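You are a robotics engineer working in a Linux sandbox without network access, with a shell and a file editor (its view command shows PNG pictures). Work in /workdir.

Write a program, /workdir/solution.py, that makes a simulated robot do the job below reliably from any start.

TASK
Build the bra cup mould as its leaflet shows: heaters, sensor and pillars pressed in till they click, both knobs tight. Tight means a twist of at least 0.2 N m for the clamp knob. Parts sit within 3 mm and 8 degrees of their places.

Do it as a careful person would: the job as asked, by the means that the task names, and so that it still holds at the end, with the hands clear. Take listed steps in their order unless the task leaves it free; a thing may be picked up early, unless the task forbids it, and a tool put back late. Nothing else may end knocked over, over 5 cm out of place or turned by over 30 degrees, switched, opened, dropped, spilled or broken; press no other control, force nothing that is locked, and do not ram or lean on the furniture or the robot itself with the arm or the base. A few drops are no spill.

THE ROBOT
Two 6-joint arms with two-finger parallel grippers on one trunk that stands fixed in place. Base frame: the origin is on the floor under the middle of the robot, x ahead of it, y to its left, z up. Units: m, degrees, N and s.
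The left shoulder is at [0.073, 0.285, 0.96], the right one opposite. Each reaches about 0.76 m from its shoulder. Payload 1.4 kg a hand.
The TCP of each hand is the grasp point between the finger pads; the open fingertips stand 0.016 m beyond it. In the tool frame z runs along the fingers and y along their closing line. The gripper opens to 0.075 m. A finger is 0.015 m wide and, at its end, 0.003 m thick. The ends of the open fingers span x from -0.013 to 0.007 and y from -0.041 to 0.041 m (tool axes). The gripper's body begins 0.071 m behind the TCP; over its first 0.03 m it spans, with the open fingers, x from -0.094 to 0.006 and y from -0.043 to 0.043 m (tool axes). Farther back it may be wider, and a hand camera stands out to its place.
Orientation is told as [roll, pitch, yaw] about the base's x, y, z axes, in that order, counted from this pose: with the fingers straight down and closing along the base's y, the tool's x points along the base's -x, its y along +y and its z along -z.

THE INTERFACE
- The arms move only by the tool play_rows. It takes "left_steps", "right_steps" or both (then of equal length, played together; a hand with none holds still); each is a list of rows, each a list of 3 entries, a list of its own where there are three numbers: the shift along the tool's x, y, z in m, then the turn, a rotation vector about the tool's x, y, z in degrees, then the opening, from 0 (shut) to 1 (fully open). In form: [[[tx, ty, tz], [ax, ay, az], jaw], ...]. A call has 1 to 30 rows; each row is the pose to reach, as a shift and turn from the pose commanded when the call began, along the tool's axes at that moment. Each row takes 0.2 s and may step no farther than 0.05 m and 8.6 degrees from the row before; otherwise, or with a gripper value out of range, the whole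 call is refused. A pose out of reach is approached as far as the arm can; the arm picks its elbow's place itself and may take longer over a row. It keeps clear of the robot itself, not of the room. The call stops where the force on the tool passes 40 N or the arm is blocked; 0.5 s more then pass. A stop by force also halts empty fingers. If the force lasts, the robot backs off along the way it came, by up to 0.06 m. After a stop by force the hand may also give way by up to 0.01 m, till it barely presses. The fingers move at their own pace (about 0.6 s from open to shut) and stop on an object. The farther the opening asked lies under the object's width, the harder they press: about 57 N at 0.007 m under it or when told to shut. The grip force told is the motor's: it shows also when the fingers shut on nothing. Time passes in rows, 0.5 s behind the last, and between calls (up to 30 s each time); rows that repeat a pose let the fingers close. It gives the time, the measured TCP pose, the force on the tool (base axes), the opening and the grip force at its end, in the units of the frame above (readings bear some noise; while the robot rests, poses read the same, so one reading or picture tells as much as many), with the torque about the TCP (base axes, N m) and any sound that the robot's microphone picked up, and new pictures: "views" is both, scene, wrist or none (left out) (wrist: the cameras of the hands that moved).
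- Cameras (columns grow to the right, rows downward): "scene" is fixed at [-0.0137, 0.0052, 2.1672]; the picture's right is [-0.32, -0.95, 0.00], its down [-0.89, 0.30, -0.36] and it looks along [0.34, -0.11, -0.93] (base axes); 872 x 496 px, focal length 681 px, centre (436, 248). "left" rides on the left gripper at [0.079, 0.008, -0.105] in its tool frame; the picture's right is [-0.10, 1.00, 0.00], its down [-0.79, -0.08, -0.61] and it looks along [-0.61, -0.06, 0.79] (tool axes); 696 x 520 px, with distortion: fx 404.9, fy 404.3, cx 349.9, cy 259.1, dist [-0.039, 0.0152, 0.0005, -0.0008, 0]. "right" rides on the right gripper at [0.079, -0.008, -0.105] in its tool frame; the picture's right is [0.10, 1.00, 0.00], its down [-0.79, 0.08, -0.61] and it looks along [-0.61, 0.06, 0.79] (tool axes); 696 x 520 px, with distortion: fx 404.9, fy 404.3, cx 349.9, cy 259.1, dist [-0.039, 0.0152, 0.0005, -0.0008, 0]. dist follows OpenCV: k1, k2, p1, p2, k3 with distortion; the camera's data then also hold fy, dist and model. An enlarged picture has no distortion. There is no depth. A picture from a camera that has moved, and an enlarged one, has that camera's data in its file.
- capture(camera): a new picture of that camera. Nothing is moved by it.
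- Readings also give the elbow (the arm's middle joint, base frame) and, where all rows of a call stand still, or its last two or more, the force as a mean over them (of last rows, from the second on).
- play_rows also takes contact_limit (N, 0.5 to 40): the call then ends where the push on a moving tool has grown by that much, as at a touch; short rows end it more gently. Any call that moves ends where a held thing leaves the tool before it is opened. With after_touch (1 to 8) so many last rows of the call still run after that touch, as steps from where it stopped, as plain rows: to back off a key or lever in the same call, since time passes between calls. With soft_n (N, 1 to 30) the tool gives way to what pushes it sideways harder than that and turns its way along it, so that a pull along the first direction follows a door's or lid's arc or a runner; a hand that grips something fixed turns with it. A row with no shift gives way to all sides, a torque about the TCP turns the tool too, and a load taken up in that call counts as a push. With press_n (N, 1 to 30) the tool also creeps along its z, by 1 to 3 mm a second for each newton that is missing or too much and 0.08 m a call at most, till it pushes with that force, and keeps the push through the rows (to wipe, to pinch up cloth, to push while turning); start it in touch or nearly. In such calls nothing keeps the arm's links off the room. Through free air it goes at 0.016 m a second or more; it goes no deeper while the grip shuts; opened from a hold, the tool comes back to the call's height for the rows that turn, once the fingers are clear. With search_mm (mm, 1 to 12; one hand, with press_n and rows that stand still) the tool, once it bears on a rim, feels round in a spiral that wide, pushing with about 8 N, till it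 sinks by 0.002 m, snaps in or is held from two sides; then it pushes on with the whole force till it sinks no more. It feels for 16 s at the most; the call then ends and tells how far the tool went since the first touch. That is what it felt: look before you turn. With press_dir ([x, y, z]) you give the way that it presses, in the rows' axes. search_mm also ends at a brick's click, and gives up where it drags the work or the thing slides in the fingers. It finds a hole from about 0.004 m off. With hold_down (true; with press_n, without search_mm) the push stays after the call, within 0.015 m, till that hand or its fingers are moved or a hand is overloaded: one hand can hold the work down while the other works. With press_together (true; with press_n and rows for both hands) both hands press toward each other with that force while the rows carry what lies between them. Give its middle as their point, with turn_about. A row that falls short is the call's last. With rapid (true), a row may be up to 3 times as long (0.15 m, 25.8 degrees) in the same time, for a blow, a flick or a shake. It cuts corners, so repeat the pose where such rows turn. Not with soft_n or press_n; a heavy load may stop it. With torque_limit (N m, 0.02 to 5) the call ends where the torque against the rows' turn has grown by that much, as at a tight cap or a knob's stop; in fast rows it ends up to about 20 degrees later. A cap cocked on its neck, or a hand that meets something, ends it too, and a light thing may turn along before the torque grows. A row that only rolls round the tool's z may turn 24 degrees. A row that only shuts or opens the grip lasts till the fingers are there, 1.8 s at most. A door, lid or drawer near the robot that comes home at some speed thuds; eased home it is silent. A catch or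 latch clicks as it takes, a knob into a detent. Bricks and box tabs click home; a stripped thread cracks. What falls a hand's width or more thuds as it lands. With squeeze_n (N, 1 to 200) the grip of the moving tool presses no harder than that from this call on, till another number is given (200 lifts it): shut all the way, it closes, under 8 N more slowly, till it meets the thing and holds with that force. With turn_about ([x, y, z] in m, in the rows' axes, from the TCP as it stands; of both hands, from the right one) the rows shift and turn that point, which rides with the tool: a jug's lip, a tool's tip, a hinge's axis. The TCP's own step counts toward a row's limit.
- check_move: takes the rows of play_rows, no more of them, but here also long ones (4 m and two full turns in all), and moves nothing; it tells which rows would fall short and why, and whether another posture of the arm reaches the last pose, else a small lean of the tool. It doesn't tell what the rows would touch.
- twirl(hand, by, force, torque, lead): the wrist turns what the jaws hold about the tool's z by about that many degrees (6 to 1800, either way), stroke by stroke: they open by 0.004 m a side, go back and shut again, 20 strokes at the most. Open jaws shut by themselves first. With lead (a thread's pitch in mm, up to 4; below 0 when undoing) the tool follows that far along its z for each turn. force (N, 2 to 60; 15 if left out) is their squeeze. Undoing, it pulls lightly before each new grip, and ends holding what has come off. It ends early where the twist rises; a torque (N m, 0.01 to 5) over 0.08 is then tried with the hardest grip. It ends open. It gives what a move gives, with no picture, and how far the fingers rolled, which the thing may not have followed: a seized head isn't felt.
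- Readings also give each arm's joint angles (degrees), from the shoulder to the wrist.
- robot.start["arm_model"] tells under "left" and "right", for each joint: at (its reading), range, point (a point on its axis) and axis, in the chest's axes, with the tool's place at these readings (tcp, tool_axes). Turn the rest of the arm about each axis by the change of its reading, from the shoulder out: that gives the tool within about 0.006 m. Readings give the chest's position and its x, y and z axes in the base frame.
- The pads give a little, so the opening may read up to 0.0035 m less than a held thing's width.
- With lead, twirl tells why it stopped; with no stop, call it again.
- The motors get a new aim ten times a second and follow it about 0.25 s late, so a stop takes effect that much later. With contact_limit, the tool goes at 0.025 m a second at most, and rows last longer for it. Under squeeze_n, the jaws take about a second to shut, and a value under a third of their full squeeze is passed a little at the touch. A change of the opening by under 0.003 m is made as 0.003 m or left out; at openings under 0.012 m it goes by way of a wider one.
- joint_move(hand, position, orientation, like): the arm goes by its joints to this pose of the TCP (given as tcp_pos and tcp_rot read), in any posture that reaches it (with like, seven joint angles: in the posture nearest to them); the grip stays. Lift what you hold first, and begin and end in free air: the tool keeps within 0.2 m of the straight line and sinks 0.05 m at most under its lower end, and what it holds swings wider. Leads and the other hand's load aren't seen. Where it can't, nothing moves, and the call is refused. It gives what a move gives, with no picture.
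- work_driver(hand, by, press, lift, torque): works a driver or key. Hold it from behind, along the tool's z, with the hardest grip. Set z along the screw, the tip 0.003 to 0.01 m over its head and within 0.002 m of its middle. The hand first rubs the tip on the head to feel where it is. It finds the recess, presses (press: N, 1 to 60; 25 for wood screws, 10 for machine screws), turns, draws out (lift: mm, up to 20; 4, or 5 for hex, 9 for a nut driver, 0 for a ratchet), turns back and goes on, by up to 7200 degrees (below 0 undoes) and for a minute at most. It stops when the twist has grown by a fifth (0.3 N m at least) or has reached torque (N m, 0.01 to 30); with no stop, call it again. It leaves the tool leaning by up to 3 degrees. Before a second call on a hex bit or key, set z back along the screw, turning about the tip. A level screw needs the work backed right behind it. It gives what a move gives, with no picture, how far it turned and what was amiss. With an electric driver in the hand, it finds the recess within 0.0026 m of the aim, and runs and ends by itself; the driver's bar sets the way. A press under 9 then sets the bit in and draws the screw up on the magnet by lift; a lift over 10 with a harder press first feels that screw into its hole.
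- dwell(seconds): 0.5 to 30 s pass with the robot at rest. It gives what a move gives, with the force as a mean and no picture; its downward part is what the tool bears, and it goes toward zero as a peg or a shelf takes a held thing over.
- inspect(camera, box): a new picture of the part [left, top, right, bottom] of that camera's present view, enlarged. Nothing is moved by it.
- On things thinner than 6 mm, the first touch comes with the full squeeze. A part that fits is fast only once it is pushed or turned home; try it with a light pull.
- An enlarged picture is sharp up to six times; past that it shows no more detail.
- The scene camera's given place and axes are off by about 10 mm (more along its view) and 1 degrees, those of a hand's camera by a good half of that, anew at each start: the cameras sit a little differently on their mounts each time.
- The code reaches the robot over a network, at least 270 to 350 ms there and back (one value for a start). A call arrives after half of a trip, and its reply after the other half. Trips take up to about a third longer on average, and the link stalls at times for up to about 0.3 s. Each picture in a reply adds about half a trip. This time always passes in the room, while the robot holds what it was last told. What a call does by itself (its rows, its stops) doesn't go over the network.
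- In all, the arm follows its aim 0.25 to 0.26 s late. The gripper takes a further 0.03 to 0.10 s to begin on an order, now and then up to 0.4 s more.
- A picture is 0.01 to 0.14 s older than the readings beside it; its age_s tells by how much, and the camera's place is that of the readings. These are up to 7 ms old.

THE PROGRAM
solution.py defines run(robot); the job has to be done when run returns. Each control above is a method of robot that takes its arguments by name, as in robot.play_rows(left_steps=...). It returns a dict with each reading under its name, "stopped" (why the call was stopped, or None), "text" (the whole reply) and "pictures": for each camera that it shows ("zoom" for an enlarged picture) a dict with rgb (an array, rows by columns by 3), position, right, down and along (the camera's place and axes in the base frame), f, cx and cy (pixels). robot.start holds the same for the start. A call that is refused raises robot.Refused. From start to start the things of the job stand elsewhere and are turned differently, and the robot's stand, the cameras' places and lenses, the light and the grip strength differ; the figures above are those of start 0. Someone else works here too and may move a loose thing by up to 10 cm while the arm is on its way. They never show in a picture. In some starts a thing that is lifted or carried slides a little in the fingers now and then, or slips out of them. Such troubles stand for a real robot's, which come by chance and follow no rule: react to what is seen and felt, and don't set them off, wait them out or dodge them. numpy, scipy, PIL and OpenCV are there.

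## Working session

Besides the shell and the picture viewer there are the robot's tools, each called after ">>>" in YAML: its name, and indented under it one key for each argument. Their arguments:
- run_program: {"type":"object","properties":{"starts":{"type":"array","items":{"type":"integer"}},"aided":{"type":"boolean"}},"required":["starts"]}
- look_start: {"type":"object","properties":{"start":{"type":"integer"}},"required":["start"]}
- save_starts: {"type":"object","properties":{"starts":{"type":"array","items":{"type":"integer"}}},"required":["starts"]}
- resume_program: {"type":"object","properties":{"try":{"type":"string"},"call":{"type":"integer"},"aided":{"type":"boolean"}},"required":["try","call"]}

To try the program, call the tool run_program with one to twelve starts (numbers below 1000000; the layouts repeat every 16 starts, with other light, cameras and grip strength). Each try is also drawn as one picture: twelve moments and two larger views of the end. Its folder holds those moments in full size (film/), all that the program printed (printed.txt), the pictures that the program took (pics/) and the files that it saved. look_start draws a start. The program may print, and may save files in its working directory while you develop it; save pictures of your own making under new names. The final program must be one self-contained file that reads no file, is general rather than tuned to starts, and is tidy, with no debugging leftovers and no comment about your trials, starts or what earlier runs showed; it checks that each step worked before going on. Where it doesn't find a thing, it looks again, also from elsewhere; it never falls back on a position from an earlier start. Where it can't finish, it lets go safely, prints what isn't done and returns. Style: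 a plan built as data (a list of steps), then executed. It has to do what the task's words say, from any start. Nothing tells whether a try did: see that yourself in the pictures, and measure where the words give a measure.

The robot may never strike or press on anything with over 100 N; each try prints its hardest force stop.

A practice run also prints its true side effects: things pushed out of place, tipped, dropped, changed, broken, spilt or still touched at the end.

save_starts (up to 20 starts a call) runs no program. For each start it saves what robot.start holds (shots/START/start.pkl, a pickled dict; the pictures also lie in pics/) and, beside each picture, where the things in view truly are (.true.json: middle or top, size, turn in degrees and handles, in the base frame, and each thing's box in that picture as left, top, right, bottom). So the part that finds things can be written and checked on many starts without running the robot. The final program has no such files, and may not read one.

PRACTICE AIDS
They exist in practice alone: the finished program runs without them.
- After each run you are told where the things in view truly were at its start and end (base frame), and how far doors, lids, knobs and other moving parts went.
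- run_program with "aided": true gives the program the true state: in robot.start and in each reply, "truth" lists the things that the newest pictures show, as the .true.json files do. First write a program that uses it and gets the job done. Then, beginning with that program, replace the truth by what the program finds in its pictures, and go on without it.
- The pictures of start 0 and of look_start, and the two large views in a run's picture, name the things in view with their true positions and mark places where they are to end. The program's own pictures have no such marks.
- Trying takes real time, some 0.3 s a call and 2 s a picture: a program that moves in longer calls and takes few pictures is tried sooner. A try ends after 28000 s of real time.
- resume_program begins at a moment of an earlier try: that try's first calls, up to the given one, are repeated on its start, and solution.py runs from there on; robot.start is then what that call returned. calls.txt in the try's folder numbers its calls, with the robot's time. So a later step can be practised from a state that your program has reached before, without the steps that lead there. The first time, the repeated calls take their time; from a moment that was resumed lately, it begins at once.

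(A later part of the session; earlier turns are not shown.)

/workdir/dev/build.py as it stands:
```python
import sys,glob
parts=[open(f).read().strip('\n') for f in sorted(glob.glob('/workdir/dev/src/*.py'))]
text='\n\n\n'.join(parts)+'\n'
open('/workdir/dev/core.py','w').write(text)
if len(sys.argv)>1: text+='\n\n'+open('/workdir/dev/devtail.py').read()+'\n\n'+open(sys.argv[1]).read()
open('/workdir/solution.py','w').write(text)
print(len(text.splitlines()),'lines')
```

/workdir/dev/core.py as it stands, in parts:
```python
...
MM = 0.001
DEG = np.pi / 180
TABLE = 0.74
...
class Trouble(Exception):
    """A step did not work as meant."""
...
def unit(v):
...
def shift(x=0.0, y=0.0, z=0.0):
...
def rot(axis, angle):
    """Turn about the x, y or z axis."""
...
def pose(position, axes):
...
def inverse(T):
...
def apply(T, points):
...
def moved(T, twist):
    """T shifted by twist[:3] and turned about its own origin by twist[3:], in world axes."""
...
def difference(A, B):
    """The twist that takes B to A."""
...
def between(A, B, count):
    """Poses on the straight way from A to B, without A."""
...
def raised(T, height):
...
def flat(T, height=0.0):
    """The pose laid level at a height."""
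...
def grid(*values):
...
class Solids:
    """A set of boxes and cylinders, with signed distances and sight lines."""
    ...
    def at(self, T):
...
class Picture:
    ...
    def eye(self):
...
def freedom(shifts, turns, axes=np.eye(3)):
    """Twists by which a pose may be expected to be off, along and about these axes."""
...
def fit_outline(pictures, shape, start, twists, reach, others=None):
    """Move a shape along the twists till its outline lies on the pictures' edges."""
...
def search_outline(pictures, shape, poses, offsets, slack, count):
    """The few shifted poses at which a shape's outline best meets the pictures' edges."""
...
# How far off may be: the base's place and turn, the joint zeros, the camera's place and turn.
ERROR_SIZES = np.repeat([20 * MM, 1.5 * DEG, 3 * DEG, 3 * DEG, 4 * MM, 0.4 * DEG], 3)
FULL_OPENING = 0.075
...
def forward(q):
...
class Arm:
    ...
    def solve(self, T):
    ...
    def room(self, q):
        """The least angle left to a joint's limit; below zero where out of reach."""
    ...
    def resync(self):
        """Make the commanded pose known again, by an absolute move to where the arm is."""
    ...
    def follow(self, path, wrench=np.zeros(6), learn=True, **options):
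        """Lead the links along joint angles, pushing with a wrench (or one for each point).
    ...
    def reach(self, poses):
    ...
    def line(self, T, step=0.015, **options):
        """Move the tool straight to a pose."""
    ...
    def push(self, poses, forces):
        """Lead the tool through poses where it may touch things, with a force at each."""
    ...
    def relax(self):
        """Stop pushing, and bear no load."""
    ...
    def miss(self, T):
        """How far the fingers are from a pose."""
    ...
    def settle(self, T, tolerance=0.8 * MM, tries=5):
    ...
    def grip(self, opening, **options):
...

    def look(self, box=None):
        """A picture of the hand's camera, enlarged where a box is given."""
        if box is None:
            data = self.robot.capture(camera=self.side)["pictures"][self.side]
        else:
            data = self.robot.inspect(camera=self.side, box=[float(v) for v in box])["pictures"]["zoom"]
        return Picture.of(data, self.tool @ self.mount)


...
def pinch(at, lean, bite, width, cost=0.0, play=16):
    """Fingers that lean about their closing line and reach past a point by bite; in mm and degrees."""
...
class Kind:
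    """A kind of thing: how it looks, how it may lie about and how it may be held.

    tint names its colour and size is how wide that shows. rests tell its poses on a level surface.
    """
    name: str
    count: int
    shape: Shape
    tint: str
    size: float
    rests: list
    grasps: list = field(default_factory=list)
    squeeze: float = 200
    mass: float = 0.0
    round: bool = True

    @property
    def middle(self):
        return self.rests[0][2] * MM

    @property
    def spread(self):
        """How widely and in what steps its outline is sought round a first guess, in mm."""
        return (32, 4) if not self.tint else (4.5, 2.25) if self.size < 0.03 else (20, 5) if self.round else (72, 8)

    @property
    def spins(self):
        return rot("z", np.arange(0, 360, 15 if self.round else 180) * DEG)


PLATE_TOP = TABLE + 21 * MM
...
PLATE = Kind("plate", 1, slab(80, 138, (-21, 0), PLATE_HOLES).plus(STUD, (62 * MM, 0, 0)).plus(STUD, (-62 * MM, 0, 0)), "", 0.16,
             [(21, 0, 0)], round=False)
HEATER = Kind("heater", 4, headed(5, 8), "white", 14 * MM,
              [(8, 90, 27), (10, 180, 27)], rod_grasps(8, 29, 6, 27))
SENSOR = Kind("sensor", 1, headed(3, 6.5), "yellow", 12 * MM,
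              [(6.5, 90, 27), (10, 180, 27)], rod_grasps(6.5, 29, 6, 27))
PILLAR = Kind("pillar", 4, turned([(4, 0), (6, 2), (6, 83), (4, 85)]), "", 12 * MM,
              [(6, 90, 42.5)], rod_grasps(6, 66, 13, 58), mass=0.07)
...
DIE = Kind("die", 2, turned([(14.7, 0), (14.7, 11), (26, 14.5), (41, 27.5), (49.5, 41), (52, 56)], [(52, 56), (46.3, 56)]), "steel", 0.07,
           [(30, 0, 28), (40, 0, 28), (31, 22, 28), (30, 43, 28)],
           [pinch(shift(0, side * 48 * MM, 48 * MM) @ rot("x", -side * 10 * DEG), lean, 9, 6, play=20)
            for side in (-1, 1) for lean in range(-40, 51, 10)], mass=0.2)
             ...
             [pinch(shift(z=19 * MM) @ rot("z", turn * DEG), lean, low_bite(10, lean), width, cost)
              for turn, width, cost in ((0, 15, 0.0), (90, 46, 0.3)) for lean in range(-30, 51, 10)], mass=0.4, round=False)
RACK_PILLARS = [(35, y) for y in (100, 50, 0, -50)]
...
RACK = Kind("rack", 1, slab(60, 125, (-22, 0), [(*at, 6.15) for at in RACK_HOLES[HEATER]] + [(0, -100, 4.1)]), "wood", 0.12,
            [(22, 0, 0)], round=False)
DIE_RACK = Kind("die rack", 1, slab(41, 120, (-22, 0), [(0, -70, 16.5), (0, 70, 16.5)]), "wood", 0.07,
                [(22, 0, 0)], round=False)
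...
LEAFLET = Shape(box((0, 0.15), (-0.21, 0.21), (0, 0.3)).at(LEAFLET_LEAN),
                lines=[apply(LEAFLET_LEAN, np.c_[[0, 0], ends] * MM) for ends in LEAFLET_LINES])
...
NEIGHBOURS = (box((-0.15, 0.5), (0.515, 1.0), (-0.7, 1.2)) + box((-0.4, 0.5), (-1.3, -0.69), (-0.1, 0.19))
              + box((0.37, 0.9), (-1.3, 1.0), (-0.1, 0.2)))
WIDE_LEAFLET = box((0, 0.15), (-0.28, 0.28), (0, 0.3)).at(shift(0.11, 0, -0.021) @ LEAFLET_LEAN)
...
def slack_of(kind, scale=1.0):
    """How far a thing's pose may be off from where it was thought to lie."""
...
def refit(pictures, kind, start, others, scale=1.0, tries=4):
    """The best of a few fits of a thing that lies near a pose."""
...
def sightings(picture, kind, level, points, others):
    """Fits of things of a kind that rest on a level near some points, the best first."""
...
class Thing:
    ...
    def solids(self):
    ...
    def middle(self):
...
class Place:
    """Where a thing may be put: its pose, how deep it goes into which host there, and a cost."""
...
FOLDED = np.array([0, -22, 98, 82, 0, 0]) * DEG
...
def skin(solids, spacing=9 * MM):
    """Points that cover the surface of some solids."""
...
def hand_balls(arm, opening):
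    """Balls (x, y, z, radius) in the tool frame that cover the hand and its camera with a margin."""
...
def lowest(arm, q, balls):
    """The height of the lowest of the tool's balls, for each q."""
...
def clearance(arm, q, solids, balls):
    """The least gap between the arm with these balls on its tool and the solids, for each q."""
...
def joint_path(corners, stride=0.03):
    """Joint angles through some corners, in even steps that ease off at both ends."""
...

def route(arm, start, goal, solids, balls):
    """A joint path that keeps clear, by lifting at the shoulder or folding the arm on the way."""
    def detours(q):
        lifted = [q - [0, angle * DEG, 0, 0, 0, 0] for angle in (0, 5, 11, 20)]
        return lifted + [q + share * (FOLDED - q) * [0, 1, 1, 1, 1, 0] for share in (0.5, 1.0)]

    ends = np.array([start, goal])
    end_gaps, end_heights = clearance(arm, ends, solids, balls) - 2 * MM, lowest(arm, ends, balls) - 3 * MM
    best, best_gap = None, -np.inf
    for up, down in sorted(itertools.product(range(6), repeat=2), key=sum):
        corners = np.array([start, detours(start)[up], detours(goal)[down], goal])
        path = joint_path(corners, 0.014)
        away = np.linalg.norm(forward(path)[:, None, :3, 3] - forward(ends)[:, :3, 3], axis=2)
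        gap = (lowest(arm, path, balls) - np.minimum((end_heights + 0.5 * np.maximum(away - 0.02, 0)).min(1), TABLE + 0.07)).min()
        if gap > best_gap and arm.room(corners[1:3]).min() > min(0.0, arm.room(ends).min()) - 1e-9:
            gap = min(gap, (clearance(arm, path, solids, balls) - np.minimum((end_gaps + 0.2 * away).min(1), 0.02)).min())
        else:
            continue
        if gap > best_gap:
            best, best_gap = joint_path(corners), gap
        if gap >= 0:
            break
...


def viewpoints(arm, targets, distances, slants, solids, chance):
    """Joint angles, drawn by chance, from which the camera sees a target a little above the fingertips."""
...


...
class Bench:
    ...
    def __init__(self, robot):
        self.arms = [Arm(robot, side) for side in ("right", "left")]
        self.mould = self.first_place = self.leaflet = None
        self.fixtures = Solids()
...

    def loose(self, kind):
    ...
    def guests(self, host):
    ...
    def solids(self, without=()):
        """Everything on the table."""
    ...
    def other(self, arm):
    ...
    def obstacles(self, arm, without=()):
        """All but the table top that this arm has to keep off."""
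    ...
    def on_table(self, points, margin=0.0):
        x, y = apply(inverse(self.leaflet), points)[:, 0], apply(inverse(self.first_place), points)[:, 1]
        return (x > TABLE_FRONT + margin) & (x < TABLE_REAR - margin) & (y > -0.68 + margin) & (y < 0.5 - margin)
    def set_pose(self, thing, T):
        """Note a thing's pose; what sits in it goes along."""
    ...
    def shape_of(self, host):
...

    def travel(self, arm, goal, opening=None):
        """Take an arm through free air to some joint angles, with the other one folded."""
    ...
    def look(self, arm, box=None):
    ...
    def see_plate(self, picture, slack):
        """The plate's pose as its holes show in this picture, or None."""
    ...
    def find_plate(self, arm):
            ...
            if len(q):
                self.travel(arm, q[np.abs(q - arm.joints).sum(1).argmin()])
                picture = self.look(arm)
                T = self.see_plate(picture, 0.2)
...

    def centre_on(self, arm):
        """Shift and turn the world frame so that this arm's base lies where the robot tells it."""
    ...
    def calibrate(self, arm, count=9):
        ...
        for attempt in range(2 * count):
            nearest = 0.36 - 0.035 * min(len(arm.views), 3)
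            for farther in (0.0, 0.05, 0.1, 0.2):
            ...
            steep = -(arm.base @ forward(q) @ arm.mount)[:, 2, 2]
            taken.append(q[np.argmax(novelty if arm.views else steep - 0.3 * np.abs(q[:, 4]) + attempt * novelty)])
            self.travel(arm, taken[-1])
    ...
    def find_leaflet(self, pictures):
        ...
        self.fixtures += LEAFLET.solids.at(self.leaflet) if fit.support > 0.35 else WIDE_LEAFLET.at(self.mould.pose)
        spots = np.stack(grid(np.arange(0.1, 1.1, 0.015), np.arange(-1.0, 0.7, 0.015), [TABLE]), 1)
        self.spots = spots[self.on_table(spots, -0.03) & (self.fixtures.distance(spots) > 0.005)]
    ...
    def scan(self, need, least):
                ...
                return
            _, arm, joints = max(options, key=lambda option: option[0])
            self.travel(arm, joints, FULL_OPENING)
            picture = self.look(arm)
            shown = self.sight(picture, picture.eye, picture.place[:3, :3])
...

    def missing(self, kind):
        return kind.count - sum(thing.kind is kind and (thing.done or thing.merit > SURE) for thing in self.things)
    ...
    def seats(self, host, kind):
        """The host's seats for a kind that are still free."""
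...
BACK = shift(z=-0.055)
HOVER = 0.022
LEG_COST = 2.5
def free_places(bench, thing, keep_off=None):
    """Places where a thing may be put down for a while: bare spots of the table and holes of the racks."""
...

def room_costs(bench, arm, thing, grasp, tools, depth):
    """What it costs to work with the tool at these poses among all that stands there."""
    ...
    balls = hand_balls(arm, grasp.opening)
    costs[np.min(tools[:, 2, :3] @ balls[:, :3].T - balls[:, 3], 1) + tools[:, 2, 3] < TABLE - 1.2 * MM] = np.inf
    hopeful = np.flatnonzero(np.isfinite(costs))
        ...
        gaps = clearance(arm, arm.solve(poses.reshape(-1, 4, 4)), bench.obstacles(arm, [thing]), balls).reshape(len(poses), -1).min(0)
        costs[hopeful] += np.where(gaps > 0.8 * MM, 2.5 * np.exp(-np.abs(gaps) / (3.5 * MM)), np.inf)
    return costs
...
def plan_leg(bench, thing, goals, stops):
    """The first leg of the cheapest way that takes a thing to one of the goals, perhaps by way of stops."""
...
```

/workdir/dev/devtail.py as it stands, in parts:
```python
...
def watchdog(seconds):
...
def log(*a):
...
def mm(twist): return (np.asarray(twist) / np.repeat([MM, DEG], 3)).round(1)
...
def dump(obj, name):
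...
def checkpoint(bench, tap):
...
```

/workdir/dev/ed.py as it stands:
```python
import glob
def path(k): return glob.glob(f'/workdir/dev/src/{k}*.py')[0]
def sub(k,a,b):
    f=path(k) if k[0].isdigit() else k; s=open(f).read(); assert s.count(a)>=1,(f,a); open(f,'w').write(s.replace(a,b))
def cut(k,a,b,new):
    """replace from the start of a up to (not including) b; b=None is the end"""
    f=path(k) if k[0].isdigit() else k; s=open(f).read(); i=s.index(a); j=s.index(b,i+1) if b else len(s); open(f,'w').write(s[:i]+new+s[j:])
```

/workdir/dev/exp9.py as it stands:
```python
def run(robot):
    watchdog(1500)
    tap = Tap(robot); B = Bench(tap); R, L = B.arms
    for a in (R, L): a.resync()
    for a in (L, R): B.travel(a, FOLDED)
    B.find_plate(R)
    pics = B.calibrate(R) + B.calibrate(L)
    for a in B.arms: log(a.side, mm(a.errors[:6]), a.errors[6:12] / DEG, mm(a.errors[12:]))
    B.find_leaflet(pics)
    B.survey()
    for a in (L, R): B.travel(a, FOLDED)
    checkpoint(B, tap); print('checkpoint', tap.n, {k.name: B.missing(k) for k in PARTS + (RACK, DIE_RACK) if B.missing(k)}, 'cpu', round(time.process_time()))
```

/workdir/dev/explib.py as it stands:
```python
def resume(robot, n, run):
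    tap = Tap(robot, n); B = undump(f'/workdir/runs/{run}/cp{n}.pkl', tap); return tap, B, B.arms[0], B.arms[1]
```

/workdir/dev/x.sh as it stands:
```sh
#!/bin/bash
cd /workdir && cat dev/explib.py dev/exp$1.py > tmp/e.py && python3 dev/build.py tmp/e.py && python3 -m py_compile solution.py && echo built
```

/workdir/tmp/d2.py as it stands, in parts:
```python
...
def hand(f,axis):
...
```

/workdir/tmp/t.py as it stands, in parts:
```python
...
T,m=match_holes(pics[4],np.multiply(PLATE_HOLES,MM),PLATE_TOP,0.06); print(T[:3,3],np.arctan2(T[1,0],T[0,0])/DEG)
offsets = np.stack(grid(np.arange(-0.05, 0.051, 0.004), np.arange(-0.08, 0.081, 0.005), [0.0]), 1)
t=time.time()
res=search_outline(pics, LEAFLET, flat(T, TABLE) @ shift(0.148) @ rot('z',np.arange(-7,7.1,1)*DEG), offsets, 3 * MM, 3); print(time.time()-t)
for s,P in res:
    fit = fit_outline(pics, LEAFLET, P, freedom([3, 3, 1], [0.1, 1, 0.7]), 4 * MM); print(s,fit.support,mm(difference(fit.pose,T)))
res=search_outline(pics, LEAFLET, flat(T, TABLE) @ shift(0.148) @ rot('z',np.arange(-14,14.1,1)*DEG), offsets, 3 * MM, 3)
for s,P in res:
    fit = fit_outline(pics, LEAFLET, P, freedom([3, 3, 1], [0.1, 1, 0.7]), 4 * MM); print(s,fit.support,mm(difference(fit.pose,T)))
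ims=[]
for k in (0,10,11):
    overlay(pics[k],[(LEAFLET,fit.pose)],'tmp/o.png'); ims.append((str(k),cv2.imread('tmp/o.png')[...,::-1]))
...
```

View /workdir/tmp/m.png

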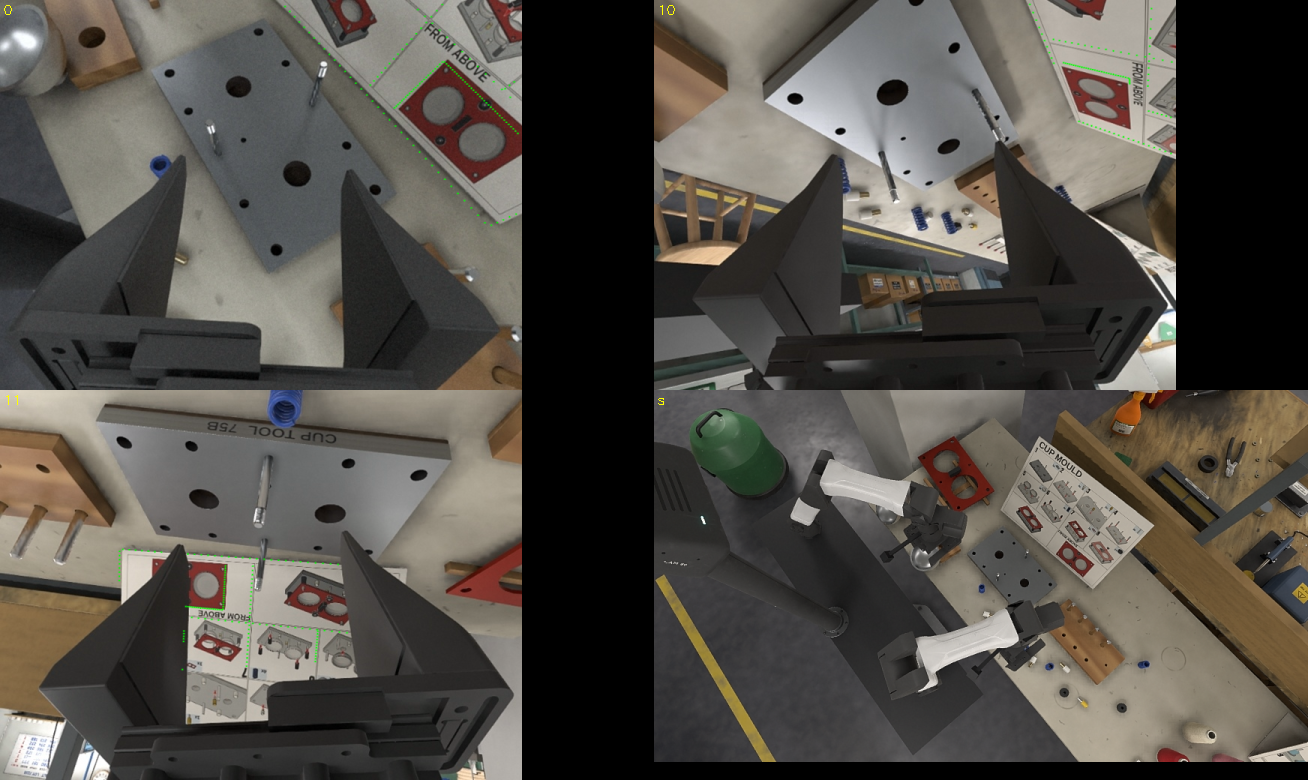

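```bash
cd /workdir && cat > tmp/ed1.py <<'E'
import sys; sys.path[:0]=['/workdir/dev']
from ed import *
cut('50','def route(','def viewpoints','''def route(arm, start, goal, solids, balls, chance):
    """A joint path that keeps clear, by lifting at the shoulder, folding the arm or swerving on the way."""
    def detours(q):
        lifted = [q - [0, angle * DEG, 0, 0, 0, 0] for angle in (0, 5, 11, 20)]
        return lifted + [q + share * (FOLDED - q) * [0, 1, 1, 1, 1, 0] for share in (0.5, 1.0)]

    ends, ups, downs = np.array([start, goal]), detours(start), detours(goal)
    ways = [[ups[a], downs[b]] for a, b in sorted(itertools.product(range(6), repeat=2), key=sum)]
    ways += [[ups[a], (ups[4] + downs[4]) / 2 + chance.normal(size=6) * 20 * DEG, downs[b] + chance.normal(size=6) * 2 * b * DEG]
             for a, b in chance.integers(6, size=(60, 2))]
    end_gaps, end_heights = clearance(arm, ends, solids, balls) - 2 * MM, lowest(arm, ends, balls) - 3 * MM
    best, best_gap = None, -0.01
    for way in ways:
        corners = np.array([start, *way, goal])
        path = joint_path(corners, 0.014)
        away = np.linalg.norm(forward(path)[:, None, :3, 3] - forward(ends)[:, :3, 3], axis=2)
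        gap = (lowest(arm, path, balls) - np.minimum((end_heights + 0.5 * np.maximum(away - 0.02, 0)).min(1), TABLE + 0.07)).min()
        if gap > best_gap and arm.room(corners).min() >= min(0.0, arm.room(ends).min()):
            gap = min(gap, (clearance(arm, path, solids, balls) - np.minimum((end_gaps + 0.2 * away).min(1), 0.02)).min())
            if gap > best_gap:
                best, best_gap = joint_path(corners), gap
            if gap >= 0:
                break
    return best


''')
cut('60','    def travel(','    def look(','''    def travel(self, arm, goals, opening=None):
        """Take an arm through free air to the first of some postures that it can get to."""
        self.fold(self.other(arm))
        self.steer(arm, goals, arm.opening if opening is None else opening)

    def fold(self, arm):
        if np.abs(arm.joints - FOLDED).max() > 8 * DEG:
            self.steer(arm, [FOLDED], arm.opening)

    def steer(self, arm, goals, opening):
        if arm.lost:
            arm.resync()
        balls = hand_balls(arm, max(arm.width, opening))
        if arm.held:
            load = skin(arm.held.kind.shape.solids.at(inverse(arm.grasp.pose)), max(9 * MM, arm.held.kind.size / 6))
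            balls = np.r_[balls, np.c_[load, np.zeros(len(load))]]
        for goal in goals[:6]:
            path = route(arm, arm.joints, goal, self.obstacles(arm), balls, self.chance)
            if path is not None:
                arm.opening = opening
                return arm.follow(path)
        raise Trouble(f"the {arm.side} arm finds no free way")

    def views_of(self, arm, point, nearest):
        """Postures from which the camera looks down at a point, from about as near as told."""
        for farther in (0.0, 0.05, 0.1, 0.2):
            q = viewpoints(arm, [point], (nearest, nearest + 0.04 + farther), (0, 45 + 100 * farther), self.obstacles(arm), self.chance)
            if len(q) > 20:
                break
        return q

    def view(self, arm, point, nearest, like):
        """A picture of a point from a steep place, in a posture like the given one."""
        q = self.views_of(arm, point, nearest)
        steep = -(arm.base @ forward(q) @ arm.mount)[:, 2, 2]
        self.travel(arm, q[np.argsort(np.linalg.norm(q - like, axis=1) - 2 * steep)], FULL_OPENING)
        return self.look(arm)

''')
sub('60','self.travel(arm, q[np.abs(q - arm.joints).sum(1).argmin()])','self.travel(arm, q[np.abs(q - arm.joints).sum(1).argsort()])')
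cut('60','            nearest = 0.36','            novelty','''            q = self.views_of(arm, self.mould.middle, 0.36 - 0.035 * min(len(arm.views), 3))
''')
cut('60','            taken.append(q[np.argmax','            picture = self.look(arm)','''            self.travel(arm, q[np.argsort(-novelty if arm.views else 0.3 * np.abs(q[:, 4]) - steep - attempt * novelty)])
            taken.append(arm.joints)
''')
cut('60','        offsets = np.stack(grid(np.arange(-0.05','        spots = np.stack','''        offsets = np.stack(grid(np.arange(-0.05, 0.051, 0.004), np.arange(-0.08, 0.081, 0.005), [0.0]), 1)
        plate = flat(self.mould.pose, TABLE)
        guesses = search_outline(pictures, LEAFLET, plate @ shift(0.148) @ rot("z", np.arange(-10, 11) * DEG), offsets, 3 * MM, 3)
        fit = max((fit_outline(pictures, LEAFLET, T, freedom([3, 3, 1], [0.1, 1, 0.7]), 4 * MM) for _, T in guesses),
                  key=lambda fit: fit.support)
        log("leaflet", fit.support, fit.count, mm(difference(fit.pose, self.mould.pose)))  # dev
        self.table = plate @ shift((inverse(plate) @ fit.pose)[0, 3])
        self.fixtures = NEIGHBOURS.at(self.mould.pose)
        self.fixtures += LEAFLET.solids.at(flat(fit.pose, TABLE)) if fit.support > 0.3 else WIDE_LEAFLET.at(self.mould.pose)
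''')
sub('60','self.mould = self.first_place = self.leaflet = None','self.mould = self.table = None')
sub('60','x, y = apply(inverse(self.leaflet), points)[:, 0], apply(inverse(self.first_place), points)[:, 1]','x, y, _ = apply(inverse(self.table), points).T')
sub('60','''            _, arm, joints = max(options, key=lambda option: option[0])
            self.travel(arm, joints, FULL_OPENING)
''','''            options.sort(key=lambda option: -option[0])
            arm = options[0][1]
            self.travel(arm, [joints for _, hand, joints in options if hand is arm], FULL_OPENING)
''')
sub('60','''    def missing(self, kind):''','''    def surroundings(self, thing):
        """What may hide a thing in a picture."""
        return self.solids([thing] + (self.loose(DIE_RACK) if thing.kind is DIE else []))

    def place_host(self, host, picture, others=None):
        """Correct the pose of the plate or a rack by a picture; tell whether it shows there."""
        fit = fit_outline([picture], self.shape_of(host), host.pose, freedom([3, 3, 1.5], [0.2, 0.2, 0.8]), 6 * MM,
                          self.solids([host] + self.guests(host)) + (others or Solids()))
        log("host", host.kind.name, round(fit.support, 2), fit.count, mm(difference(fit.pose, host.pose)))  # dev
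        if fit.support > 0.45:
            self.set_pose(host, fit.pose)
        return fit.support > 0.45

    def recheck(self, thing, pictures):
        """Correct a thing's pose by close pictures; tell whether the last one shows it there."""
        kind, others, picture = thing.kind, self.surroundings(thing), pictures[-1]
        if thing.host:
            self.place_host(thing.host, picture)
            fit = fit_outline(pictures[-1:], kind.shape, thing.pose, freedom([1.5, 1.5, 0.5], [0.5] * 3), 3 * MM, others)
        else:
            fit = refit(pictures, kind, thing.pose, others)
            level = TABLE if thing.middle[2] < TABLE + 0.026 or kind.size > 0.03 else PLATE_TOP
            for guess in sightings(picture, kind, level, thing.middle[None], others)[:3] if kind.round else ():
                rival = refit(pictures, kind, guess.pose, others, tries=1)
                if rival.merit > 1.15 * fit.merit:
                    fit = rival
        last = fit_outline([picture], kind.shape, fit.pose, 0.3 * slack_of(kind), 2 * MM, others)
        log("recheck", kind.name, round(fit.support, 2), round(last.support, 2), last.count, mm(difference(fit.pose, thing.pose)))  # dev
        if last.support > 0.5:
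            thing.pose = fit.pose
        return last.support > 0.5

    def missing(self, kind):''')
sub('40','''        return rot("z", np.arange(0, 360, 15 if self.round else 180) * DEG)''','''        return rot("z", np.arange(0, 360, self.symmetry) * DEG)''')
sub('40','''    round: bool = True

''','''    symmetry: int = 15

    @property
    def round(self):
        return self.symmetry < 180

''')
sub('40','''             [(21, 0, 0)], round=False)''','''             [(21, 0, 0)], [pinch(shift(-62 * MM, 0, 24 * MM) @ rot("z", turn * DEG), lean, 9, 8, abs(turn) / 90)
                            for turn in range(-75, 76, 15) for lean in range(10, 51, 10)], symmetry=360)''')
sub('40','mass=0.4, round=False)','mass=0.4, symmetry=180)')
sub('40','[(22, 0, 0)], round=False)','[(22, 0, 0)], symmetry=360)')
sub('40','tint names its colour and size is how wide that shows. rests tell its poses on a level surface.','tint names its colour and size is how wide that shows. rests tell its poses on a level surface, and\n    symmetry by how many degrees it may be turned about its axis.')
sub('30','''ERROR_SIZES = np.repeat([20 * MM, 1.5 * DEG, 3 * DEG, 3 * DEG, 4 * MM, 0.4 * DEG], 3)''','''ERROR_SIZES = np.repeat([20 * MM, 1.5 * DEG, 3 * DEG, 3 * DEG, 7 * MM, 0.4 * DEG], 3)''')
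sub('dev/exp9.py','for a in (L, R): B.travel(a, FOLDED)','for a in (L, R): B.fold(a)')
E
python3 tmp/ed1.py && dev/x.sh 9
```

```text
1584 lines
built
```

>>> run_program:
  starts: [0,1,2,3,4,5,6,7]
  aided: true

```text
start 0: the program did not end by itself; ended at 354 s after 119 calls; force stops 0; side effects: none; picture: runs/021_start0/film.png
truly, at the start (base frame, m): die spring middle [0.323, -0.084, 0.763], turned 53.0 degrees; die spring middle [0.608, -0.129, 0.763], turned -62.0 degrees; die spring middle [0.396, -0.47, 0.763], turned -11.0 degrees; die spring middle [0.476, -0.676, 0.763], turned 38.0 degrees; cup die middle [0.377, 0.274, 0.769], turned -96.0 degrees; cup die middle [0.336, 0.057, 0.77], turned -179.0 degrees; clamp frame middle [0.55, 0.125, 0.766], turned -90.0 degrees; guide pillar middle [0.573, -0.387, 0.787], turned -100.0 degrees; guide pillar middle [0.565, -0.436, 0.787], turned -100.0 degrees; guide pillar middle [0.557, -0.486, 0.787], turned -100.0 degrees; guide pillar middle [0.548, -0.535, 0.787], turned -100.0 degrees; heater cartridge middle [0.3, -0.511, 0.748], turned -29.0 degrees; heater cartridge middle [0.377, -0.376, 0.748], turned 174.0 degrees; heater cartridge middle [0.748, -0.465, 0.748], turned -130.0 degrees; heater cartridge middle [0.678, -0.613, 0.748], turned 131.0 degrees; heat sensor middle [0.703, -0.492, 0.746], turned 175.0 degrees
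truly, at the end (base frame, m): die spring middle [0.323, -0.084, 0.763], turned 53.0 degrees; die spring middle [0.396, -0.47, 0.763], turned -11.0 degrees; die spring middle [0.476, -0.676, 0.763], turned 38.0 degrees; cup die middle [0.377, 0.274, 0.769], turned -96.0 degrees; cup die middle [0.336, 0.057, 0.77], turned -179.0 degrees; clamp frame middle [0.55, 0.125, 0.766], turned -90.0 degrees; guide pillar middle [0.573, -0.387, 0.787], turned -100.0 degrees; guide pillar middle [0.565, -0.436, 0.787], turned -100.0 degrees; guide pillar middle [0.557, -0.486, 0.787], turned -100.0 degrees; guide pillar middle [0.548, -0.535, 0.787], turned -100.0 degrees; heater cartridge middle [0.3, -0.511, 0.748], turned -29.0 degrees; heater cartridge middle [0.748, -0.465, 0.748], turned -130.0 degrees; heater cartridge middle [0.678, -0.613, 0.748], turned 131.0 degrees; heat sensor middle [0.703, -0.492, 0.746], turned 175.0 degrees; clamp knob middle [0.355, -0.235, 0.747], turned 21.0 degrees; clamp knob middle [0.315, -0.575, 0.747], turned 68.0 degrees

start 1: the simulator could not run this start; take another

start 2: the program ran to its end; ended at 393 s after 125 calls; force stops 0; side effects: none; picture: runs/021_start2/film.png
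truly, at the start (base frame, m): die spring middle [0.556, -0.452, 0.763], turned 170.0 degrees; die spring middle [0.416, -0.186, 0.763], turned 143.0 degrees; die spring middle [0.435, -0.392, 0.763], turned -4.0 degrees; die spring middle [0.496, -0.411, 0.763], turned 24.0 degrees; cup die middle [0.434, 0.317, 0.77], turned 150.0 degrees; cup die middle [0.413, -0.014, 0.768], turned 91.0 degrees; clamp frame middle [0.732, 0.228, 0.766], turned 2.0 degrees; guide pillar middle [0.702, -0.353, 0.787], turned -91.0 degrees; guide pillar middle [0.701, -0.403, 0.787], turned -91.0 degrees; guide pillar middle [0.701, -0.453, 0.787], turned -91.0 degrees; guide pillar middle [0.7, -0.503, 0.787], turned -91.0 degrees; heater cartridge middle [0.412, -0.136, 0.748], turned 101.0 degrees; heater cartridge middle [0.469, -0.227, 0.748], turned 70.0 degrees; heater cartridge middle [0.492, -0.348, 0.748], turned -63.0 degrees; heater cartridge middle [0.468, -0.611, 0.748], turned 152.0 degrees; heat sensor middle [0.468, -0.501, 0.746], turned -51.0 degrees
truly, at the end (base frame, m): die spring middle [0.556, -0.452, 0.763], turned 170.0 degrees; die spring middle [0.416, -0.186, 0.763], turned 143.0 degrees; die spring middle [0.435, -0.392, 0.763], turned -4.0 degrees; die spring middle [0.496, -0.411, 0.763], turned 24.0 degrees; cup die middle [0.434, 0.317, 0.77], turned 150.0 degrees; cup die middle [0.413, -0.014, 0.768], turned 91.0 degrees; clamp frame middle [0.732, 0.228, 0.766], turned 2.0 degrees; guide pillar middle [0.702, -0.353, 0.787], turned -91.0 degrees; guide pillar middle [0.701, -0.403, 0.787], turned -91.0 degrees; guide pillar middle [0.701, -0.453, 0.787], turned -91.0 degrees; guide pillar middle [0.7, -0.503, 0.787], turned -91.0 degrees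; heater cartridge middle [0.412, -0.136, 0.748], turned 101.0 degrees; heater cartridge middle [0.469, -0.227, 0.748], turned 70.0 degrees; heater cartridge middle [0.492, -0.348, 0.748], turned -63.0 degrees; heater cartridge middle [0.468, -0.611, 0.748], turned 152.0 degrees; heat sensor middle [0.468, -0.501, 0.746], turned -51.0 degrees
checkpoint 125 {} cpu 157

start 3: the program ran to its end; ended at 388 s after 121 calls; force stops 0; side effects: none; picture: runs/021_start3/film.png
truly, at the start (base frame, m): die spring middle [0.426, -0.501, 0.763], turned 33.0 degrees; die spring middle [0.356, -0.33, 0.763], turned 55.0 degrees; die spring middle [0.696, -0.52, 0.763], turned -4.0 degrees; die spring middle [0.383, -0.251, 0.763], turned 96.0 degrees; cup die middle [0.327, 0.232, 0.78], turned -92.0 degrees; cup die middle [0.323, 0.092, 0.78], turned -92.0 degrees; clamp frame middle [0.591, 0.331, 0.766], turned -21.0 degrees; guide pillar middle [0.58, -0.285, 0.787], turned -90.0 degrees; guide pillar middle [0.58, -0.335, 0.787], turned -90.0 degrees; guide pillar middle [0.58, -0.385, 0.787], turned -90.0 degrees; guide pillar middle [0.58, -0.435, 0.787], turned -90.0 degrees; heater cartridge middle [0.443, -0.435, 0.748], turned -171.0 degrees; heater cartridge middle [0.373, -0.077, 0.748], turned 149.0 degrees; heater cartridge middle [0.733, -0.447, 0.748], turned 133.0 degrees; heater cartridge middle [0.675, -0.323, 0.748], turned 5.0 degrees; heat sensor middle [0.325, -0.458, 0.746], turned 55.0 degrees
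truly, at the end (base frame, m): die spring middle [0.426, -0.501, 0.763], turned 33.0 degrees; die spring middle [0.356, -0.33, 0.763], turned 55.0 degrees; die spring middle [0.696, -0.52, 0.763], turned -4.0 degrees; die spring middle [0.383, -0.251, 0.763], turned 96.0 degrees; cup die middle [0.327, 0.232, 0.78], turned -92.0 degrees; cup die middle [0.323, 0.092, 0.78], turned -92.0 degrees; clamp frame middle [0.591, 0.331, 0.766], turned -21.0 degrees; guide pillar middle [0.58, -0.285, 0.787], turned -90.0 degrees; guide pillar middle [0.58, -0.335, 0.787], turned -90.0 degrees; guide pillar middle [0.58, -0.385, 0.787], turned -90.0 degrees; guide pillar middle [0.58, -0.435, 0.787], turned -90.0 degrees; heater cartridge middle [0.443, -0.435, 0.748], turned -171.0 degrees; heater cartridge middle [0.373, -0.077, 0.748], turned 149.0 degrees; heater cartridge middle [0.733, -0.447, 0.748], turned 133.0 degrees; heater cartridge middle [0.675, -0.323, 0.748], turned 5.0 degrees; clamp knob middle [0.448, -0.371, 0.747], turned 87.0 degrees
checkpoint 121 {'heater': np.int64(-1), 'die rack': 1} cpu 155

start 4: the simulator could not run this start; take another

start 5: the simulator could not run this start; take another

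start 6: the program ran to its end; ended at 321 s after 117 calls; force stops 0; side effects: none; picture: runs/021_start6/film.png
truly, at the start (base frame, m): die spring middle [0.336, -0.289, 0.763], turned 168.0 degrees; die spring middle [0.269, -0.31, 0.763], turned -16.0 degrees; die spring middle [0.282, 0.018, 0.763], turned 12.0 degrees; die spring middle [0.483, -0.552, 0.763], turned 78.0 degrees; cup die middle [0.324, 0.423, 0.77], turned 8.0 degrees; cup die middle [0.324, 0.188, 0.78], turned -83.0 degrees; clamp frame middle [0.566, 0.376, 0.766], turned -17.0 degrees; guide pillar middle [0.495, -0.238, 0.787], turned -97.0 degrees; guide pillar middle [0.489, -0.288, 0.787], turned -97.0 degrees; guide pillar middle [0.482, -0.337, 0.787], turned -97.0 degrees; guide pillar middle [0.476, -0.387, 0.787], turned -97.0 degrees; heater cartridge middle [0.241, -0.254, 0.748], turned 41.0 degrees; heater cartridge middle [0.648, -0.284, 0.748], turned 3.0 degrees; heater cartridge middle [0.283, -0.047, 0.748], turned -167.0 degrees; heater cartridge middle [0.315, -0.108, 0.748], turned 149.0 degrees; heat sensor middle [0.588, -0.283, 0.746], turned -47.0 degrees
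truly, at the end (base frame, m): die spring middle [0.336, -0.289, 0.763], turned 168.0 degrees; die spring middle [0.269, -0.31, 0.763], turned -16.0 degrees; die spring middle [0.483, -0.552, 0.763], turned 78.0 degrees; cup die middle [0.324, 0.423, 0.77], turned 8.0 degrees; cup die middle [0.324, 0.188, 0.78], turned -83.0 degrees; clamp frame middle [0.566, 0.376, 0.766], turned -17.0 degrees; guide pillar middle [0.495, -0.238, 0.787], turned -97.0 degrees; guide pillar middle [0.489, -0.288, 0.787], turned -97.0 degrees; guide pillar middle [0.482, -0.337, 0.787], turned -97.0 degrees; guide pillar middle [0.476, -0.387, 0.787], turned -97.0 degrees; heater cartridge middle [0.241, -0.254, 0.748], turned 41.0 degrees; heater cartridge middle [0.648, -0.284, 0.748], turned 3.0 degrees; heater cartridge middle [0.283, -0.047, 0.748], turned -167.0 degrees; heater cartridge middle [0.315, -0.108, 0.748], turned 149.0 degrees; heat sensor middle [0.588, -0.283, 0.746], turned -47.0 degrees; clamp knob middle [0.261, -0.119, 0.747], turned -101.0 degrees
checkpoint 117 {} cpu 106

start 7: the simulator could not run this start; take another
```

```bash
cd /workdir; free -m; ls -d runs/021*; for s in 0 1 4 5 7; do echo == $s; tail -3 runs/021_start$s/printed.txt | cut -c1-200; tail -2 runs/021_start$s/log.txt | cut -c1-200; done; grep -h '^leaflet' runs/021*/log.txt; dmesg 2>/dev/null | tail -5; cat /sys/fs/cgroup/memory.events /sys/fs/cgroup/memory.max /sys/fs/cgroup/memory.peak 2>/dev/null; df -h /workdir | tail -1
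```

```text
               total        used        free      shared  buff/cache   available
Mem:            3984         335        3620          13         248        3648
Swap:              0           0           0
runs/021_start0
runs/021_start1
runs/021_start2
runs/021_start3
runs/021_start4
runs/021_start5
runs/021_start6
runs/021_start7
== 0
   #118 t353.1 play_rows r n6 p[0.5468, -0.245, 1.0306] F[-0.7, -0.2, -0.7] w0.0751 g0.1 
   #119 capture {'camera': 'right'}
== 1
   #108 t304.7 play_rows l n17 p[0.6576, 0.3699, 0.9278] F[3.8, 0.6, 0.4] w0.075 g0.1 
   #109 capture {'camera': 'left'}
== 4
   #117 t327.1 play_rows r n17 p[0.3605, -0.3393, 1.0454] F[0.0, -0.7, 1.0] w0.075 g0.1 
   #118 t330.6 play_rows r n13 p[0.2538, -0.3025, 1.0829] F[0.6, 0.5, 0.4] w0.075 g0.0 
== 5
   #104 t296.6 play_rows r n1 p[0.3586, -0.0535, 0.9052] F[1.4, 2.4, -0.1] w0.075 g0.0 
   #105 capture {'camera': 'right'}
== 7
   #109 t302.2 play_rows l n14 p[0.2552, 0.1496, 0.9105] F[1.1, -0.9, -0.6] w0.0751 g0.1 
   #110 capture {'camera': 'left'}
leaflet 0.9164893122736464 1535 [154.4   1.5 -17.    0.1   0.2   0.1]
leaflet 0.8458745640449845 1810 [156.6  -6.  -17.    0.2  -0.2   0.9]
leaflet 0.8465185354035256 2017 [154.1   1.  -16.8   0.2   0.3   0.2]
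leaflet 0.8941760015870357 1439 [149.6  49.8 -16.9   0.2   0.7   0.1]
leaflet 0.8709519668971195 2313 [164.2   5.5 -16.8   0.3   0.5   1.1]
leaflet 0.9114993866696292 1514 [141.3 -14.4 -16.8   0.2   0.3   6.5]
leaflet 0.8950294797748155 1305 [144.5   8.3 -16.5   0.1   0.4   0.7]
leaflet 0.669465485134148 1523 [141.2 -40.5 -17.    0.    0.4  -0.5]
/dev/vda        252G  3.6G   78G   5% /
```

```bash
cd /workdir && cat > dev/src/80_handling.py <<'E'
# ------------------------------------------------------------------ taking and putting

PECKS = np.array([(0, 0)] + [(radius * np.cos(angle), radius * np.sin(angle))
                             for radius, count in ((1.4, 5), (2.6, 8)) for angle in np.arange(count) * 2.4]) * MM
SNAPS = (HEATER, SENSOR, PILLAR)


def plan_carry(bench, thing, goals, keep_off=None):
    """The first leg of a way to the goals, which goes straight there unless that is awkward."""
    leg = plan_leg(bench, thing, goals, [])
    if thing.kind is not PLATE and (leg is None or leg.cost > 2 * LEG_COST + 2):
        leg = plan_leg(bench, thing, goals, free_places(bench, thing, keep_off))
    return leg


def approach(bench, thing, goals):
    """Plan, look and plan again till a hand stands right before the thing; give the leg."""
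    leg, pictures = None, []
    for _ in range(5):
        was = thing.pose
        leg = leg or plan_carry(bench, thing, goals)
        if leg is None:
            raise Trouble(f"no grasp takes the {thing.kind.name} to its place")
        arm, held = leg.arm, leg.spin @ leg.grasp.pose
        before = arm.reach(thing.pose @ held @ BACK)
        if pictures:
            bench.travel(arm, [before], leg.grasp.opening)
            pictures.append(bench.look(arm))
        else:
            pictures.append(bench.view(arm, thing.middle, 0.17 + thing.kind.size, before))
        if not bench.recheck(thing, pictures):
            thing.merit = 0.0
            raise Trouble(f"the {thing.kind.name} is not where it was")
        change = difference(thing.pose @ held, was @ held)
        if np.linalg.norm(change[:3]) > 4 * MM or np.linalg.norm(change[3:]) > 7 * DEG:
            leg = None
        elif len(pictures) > 1:
            return leg
    raise Trouble(f"the {thing.kind.name} does not show plainly")


def seize(bench, thing, leg):
    """Close the fingers on a thing that lies before the hand."""
    arm, grasp = leg.arm, leg.grasp
    tool = thing.pose @ leg.spin @ grasp.pose
    near_table = lowest(arm, arm.solve(tool), hand_balls(arm, grasp.opening)) < TABLE + 3 * MM
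    arm.settle(tool @ shift(z=-0.025), 1.5 * MM, 3)
    arm.line(raised(tool, -1 * MM * near_table), 0.006, learn=not near_table)
    if arm.miss(tool) > 2 * MM:
        arm.line(raised(tool, -1 * MM * near_table), learn=False)
    off = difference(inverse(arm.tool) @ tool @ inverse(grasp.pose), inverse(grasp.pose))
    log("seize", thing.kind.name, arm.side, "miss", mm(difference(inverse(tool) @ arm.tool, np.eye(4))), "tilt", round(np.arccos(-tool[2, 2]) / DEG))  # dev
    if arm.miss(tool) > 7 * MM:
        raise Trouble(f"the hand does not get to the {thing.kind.name}")
    if abs(arm.grip(0, squeeze_n=thing.kind.squeeze) - grasp.width + 1 * MM) > 3.5 * MM:
        thing.merit = 0.0
        raise Trouble(f"the fingers missed the {thing.kind.name}")
    arm.held, arm.grasp = thing, replace(grasp, pose=inverse(moved(inverse(grasp.pose), off * [1, 0, 1, 0, 1, 0])), width=arm.width)


def check_hold(arm):
    if abs(arm.width - arm.grasp.width) > 2.5 * MM:
        raise Trouble(f"the {arm.held.kind.name} has slipped")


def lift(bench, arm):
    thing, arm.loaded = arm.held, True
    height = (0.02 if thing.host or thing.kind is DIE else 0.0) + HOVER
    thing.host = None
    arm.line(raised(arm.tool, height), 0.006)
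    check_hold(arm)


def sight_held(bench, arm, picture):
    """Correct the held thing's pose in the hand by a picture."""
    kind, tool = arm.held.kind, arm.tool
    start, fits = tool @ inverse(arm.grasp.pose), []
    for scale in (1.0, 3.0):
        twists = freedom([2 * scale, 0.7, 2 * scale], [1, 3 * scale, 1], tool[:3, :3])
        twists[:3, 3:] = np.cross(twists[3:, 3:].T, start[:3, 3] - tool[:3, 3]).T
        for nudge in ([0, 0], [0, 1], [0, -1], [1, 0], [-1, 0])[:5 if scale > 1 else 1]:
            fits.append(fit_outline([picture], kind.shape, moved(start, twists[:, [0, 4]] @ nudge), twists, 3 * MM * scale))
        if fits[0].support > 0.75:
            break
    fit = max(fits, key=lambda fit: fit.merit * (1.1 if fit is fits[0] else 1.0))
    log("held", kind.name, round(fit.support, 2), fit.count, mm(difference(inverse(tool) @ fit.pose, inverse(arm.grasp.pose))))  # dev
    if fit.support > 0.45:
        arm.grasp = replace(arm.grasp, pose=inverse(fit.pose) @ tool)


def take_aim(bench, arm, place):
    """Look at the held thing and at its seat; give the seat as it shows."""
    check_hold(arm)
    picture = bench.look(arm)
    sight_held(bench, arm, picture)
    if not place.host:
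        return place
    local = inverse(place.host.pose) @ place.pose
    if not bench.place_host(place.host, picture, arm.held.kind.shape.solids.at(arm.tool @ inverse(arm.grasp.pose))):
        raise Trouble(f"the {place.host.kind.name} is not where it was")
    return replace(place, pose=place.host.pose @ local)


def bring(bench, arm, place):
    """Carry the held thing to just over a place; give that place, spun to suit the hand."""
    thing = arm.held
    for _ in range(3):
        costs = room_costs(bench, arm, thing, arm.grasp, place.pose @ thing.kind.spins @ arm.grasp.pose, place.depth, 0.0)
        if not np.isfinite(costs.min()):
            break
        place = replace(place, pose=place.pose @ thing.kind.spins[costs.argmin()])
        bench.travel(arm, [arm.reach(raised(place.pose @ arm.grasp.pose, place.depth + HOVER))])
        place = take_aim(bench, arm, place)
        if arm.miss(raised(place.pose @ arm.grasp.pose, place.depth + HOVER)) < 12 * MM:
            return place
    raise Trouble(f"the {thing.kind.name} can not be brought to its place as it is held")


def height_over(arm, place):
    """How far the held thing still is over its place."""
    return (arm.tool @ inverse(arm.grasp.pose))[2, 3] - place.pose[2, 3]


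def insert(bench, arm, place):
    """Peck with the held thing round its seat till it goes in; give the seat as it last showed."""
    entry = min(place.depth, 0.02) - 2 * MM
    for count, offset in enumerate(np.r_[PECKS[:1], PECKS[:1], PECKS[1:6], PECKS]):
        if count in (0, 1, 7):
            arm.settle(raised(place.pose @ arm.grasp.pose, place.depth + 4 * MM), 1.2 * MM, 3)
            place = take_aim(bench, arm, place)
        mouth = shift(*offset, place.depth) @ place.pose @ arm.grasp.pose
        arm.settle(raised(mouth, 3.5 * MM))
        log("peck", count, "off", mm(difference(arm.tool, mouth)))  # dev
        depths = np.array([-1.5, 0.5, 2.5, 4, 4, 4]) * MM
        arm.push([raised(mouth, -depth) for depth in depths], np.outer([0, 0, 0, 2, 4, 6], -Z))
        check_hold(arm)
        log("     ", "sunk", round((place.depth - height_over(arm, place)) / MM, 1), mm(difference(arm.tool, mouth)))  # dev
        if place.depth - height_over(arm, place) > min(4.5 * MM, entry):
            return place
        arm.push([mouth, raised(mouth, 2 * MM), raised(mouth, 5 * MM)], np.zeros((3, 3)))
    raise Trouble(f"the {arm.held.kind.name} does not find its seat")


def lower(arm, place, force):
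    """Take the held thing straight down to its place, and lean on it there."""
    height = max(height_over(arm, place), 0.0) + 1.5 * MM
    count = int(height / (4 * MM)) + 1
    poses = between(arm.tool, raised(arm.tool, -height), count)
    arm.push(np.r_[poses, poses[-1:]], np.outer(np.full(count + 1, force), -Z))


def press(arm, forces):
    """Push down where the tool is, ever harder, till something clicks; tell whether it did."""
    for force in forces:
        if "snap" in arm.heard:
            break
        arm.push([arm.tool] * 3, np.outer([force - 3, force, force], -Z))
    return "snap" in arm.heard


def release(bench, arm, place=None):
    """Open the fingers and draw the hand back."""
    thing = arm.held
    arm.relax()
    if thing:
        bench.set_pose(thing, place.pose if place else arm.tool @ inverse(arm.grasp.pose))
        thing.host = place and place.host
    arm.held = None
    arm.grip(arm.grasp.opening, squeeze_n=200)
    arm.line(arm.tool @ BACK, 0.008)


def put(bench, arm, place):
    """Bring the held thing to a place and leave it there."""
    thing = arm.held
    place = bring(bench, arm, place)
    arm.heard = ""
    if place.host:
        place = insert(bench, arm, place)
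    else:
        arm.settle(raised(place.pose @ arm.grasp.pose, 6 * MM), 1.5 * MM, 2)
    lower(arm, place, 4.0 if place.host else 0.0)
    if place.host is bench.mould and thing.kind in SNAPS:
        thing.done = press(arm, (9, 13, 17, 21, 24))
    log("put", thing.kind.name, "height", round(height_over(arm, place) / MM, 1), "heard", arm.heard)  # dev
    release(bench, arm, place)


def slide_plate(bench, goal):
    """Draw the plate by its near stud over the table to a pose."""
    plate = bench.mould
    leg = approach(bench, plate, [Place(goal)])
    arm = leg.arm
    seize(bench, plate, leg)
    target = goal @ arm.grasp.pose
    for force in (6, 9, 12, 15, 18, 22):
        way = (target - arm.tool)[:3, 3] * [1, 1, 0]
        log("slide", force, way / MM)  # dev
        if np.linalg.norm(way) < 8 * MM:
            break
        poses = between(arm.tool, target, int(np.linalg.norm(way) / (5 * MM)) + 2)
        arm.push(poses, np.outer(np.minimum(np.arange(1, len(poses) + 1) * 3, force), unit(way)))
    release(bench, arm)
    plate.pose = flat(plate.pose, PLATE_TOP)
    bench.locate_plate(arm)
E
cat > tmp/ed1.py <<'E'
import sys; sys.path[:0]=['/workdir/dev']
from ed import *
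sub('70','def room_costs(bench, arm, thing, grasp, tools, depth):','def room_costs(bench, arm, thing, grasp, tools, depth, margin=1.5 * MM):')
sub('70','''    costs[np.min(tools[:, 2, :3] @ balls[:, :3].T - balls[:, 3], 1) + tools[:, 2, 3] < TABLE - 1.2 * MM] = np.inf''','''    costs[np.min(tools[:, 2, :3] @ balls[:, :3].T - balls[:, 3], 1) + tools[:, 2, 3] < TABLE - 2.7 * MM + margin] = np.inf''')
sub('70','np.where(gaps > 0.8 * MM, 2.5 * np.exp(-np.abs(gaps) / (3.5 * MM)), np.inf)','np.where(gaps > margin - 0.7 * MM, 2.5 * np.exp(-np.maximum(gaps, 0) / (3.5 * MM)), np.inf)')
sub('60','''    def centre_on(self, arm):''','''    def locate_plate(self, arm):
        """Find the plate anew after it has moved."""
        for attempt in range(4):
            T = self.see_plate(self.view(arm, self.mould.middle, 0.27 + 0.03 * attempt, arm.joints), 0.06)
            if T is not None:
                log("plate", mm(difference(T, self.mould.pose)))  # dev
                return self.set_pose(self.mould, flat(T, PLATE_TOP))
        raise Trouble("the plate is not in sight")

    def centre_on(self, arm):''')
sub('60','''        if thing.host:
            self.place_host(thing.host, picture)''','''        if kind is PLATE:
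            return self.place_host(thing, picture)
        if thing.host:
            self.place_host(thing.host, picture)''')
E
python3 tmp/ed1.py
cat > dev/exp10.py <<'E'
def run(robot):
    watchdog(1500)
    tap, B, R, L = resume(robot, 112, '020_start9')
    B.table = flat(B.first_place, TABLE) @ shift((inverse(B.first_place) @ B.leaflet)[0, 3])
    try:
        slide_plate(B, B.mould.pose @ shift(-0.075))
        checkpoint(B, tap); print('checkpoint', tap.n)
        thing = min(B.loose(HEATER), key=lambda t: t.middle[0])
        for k in range(3):
            goals = B.seats(B.mould, HEATER)[:1]
            leg = approach(B, thing, goals)
            seize(B, thing, leg); lift(B, leg.arm); put(B, leg.arm, leg.place)
            if thing.host is B.mould: break
        checkpoint(B, tap); print('checkpoint', tap.n)
    except Trouble as e:
        print('TROUBLE', e); dump(B, 'end.pkl')
E
dev/x.sh 10
```

```text
1819 lines
built
```

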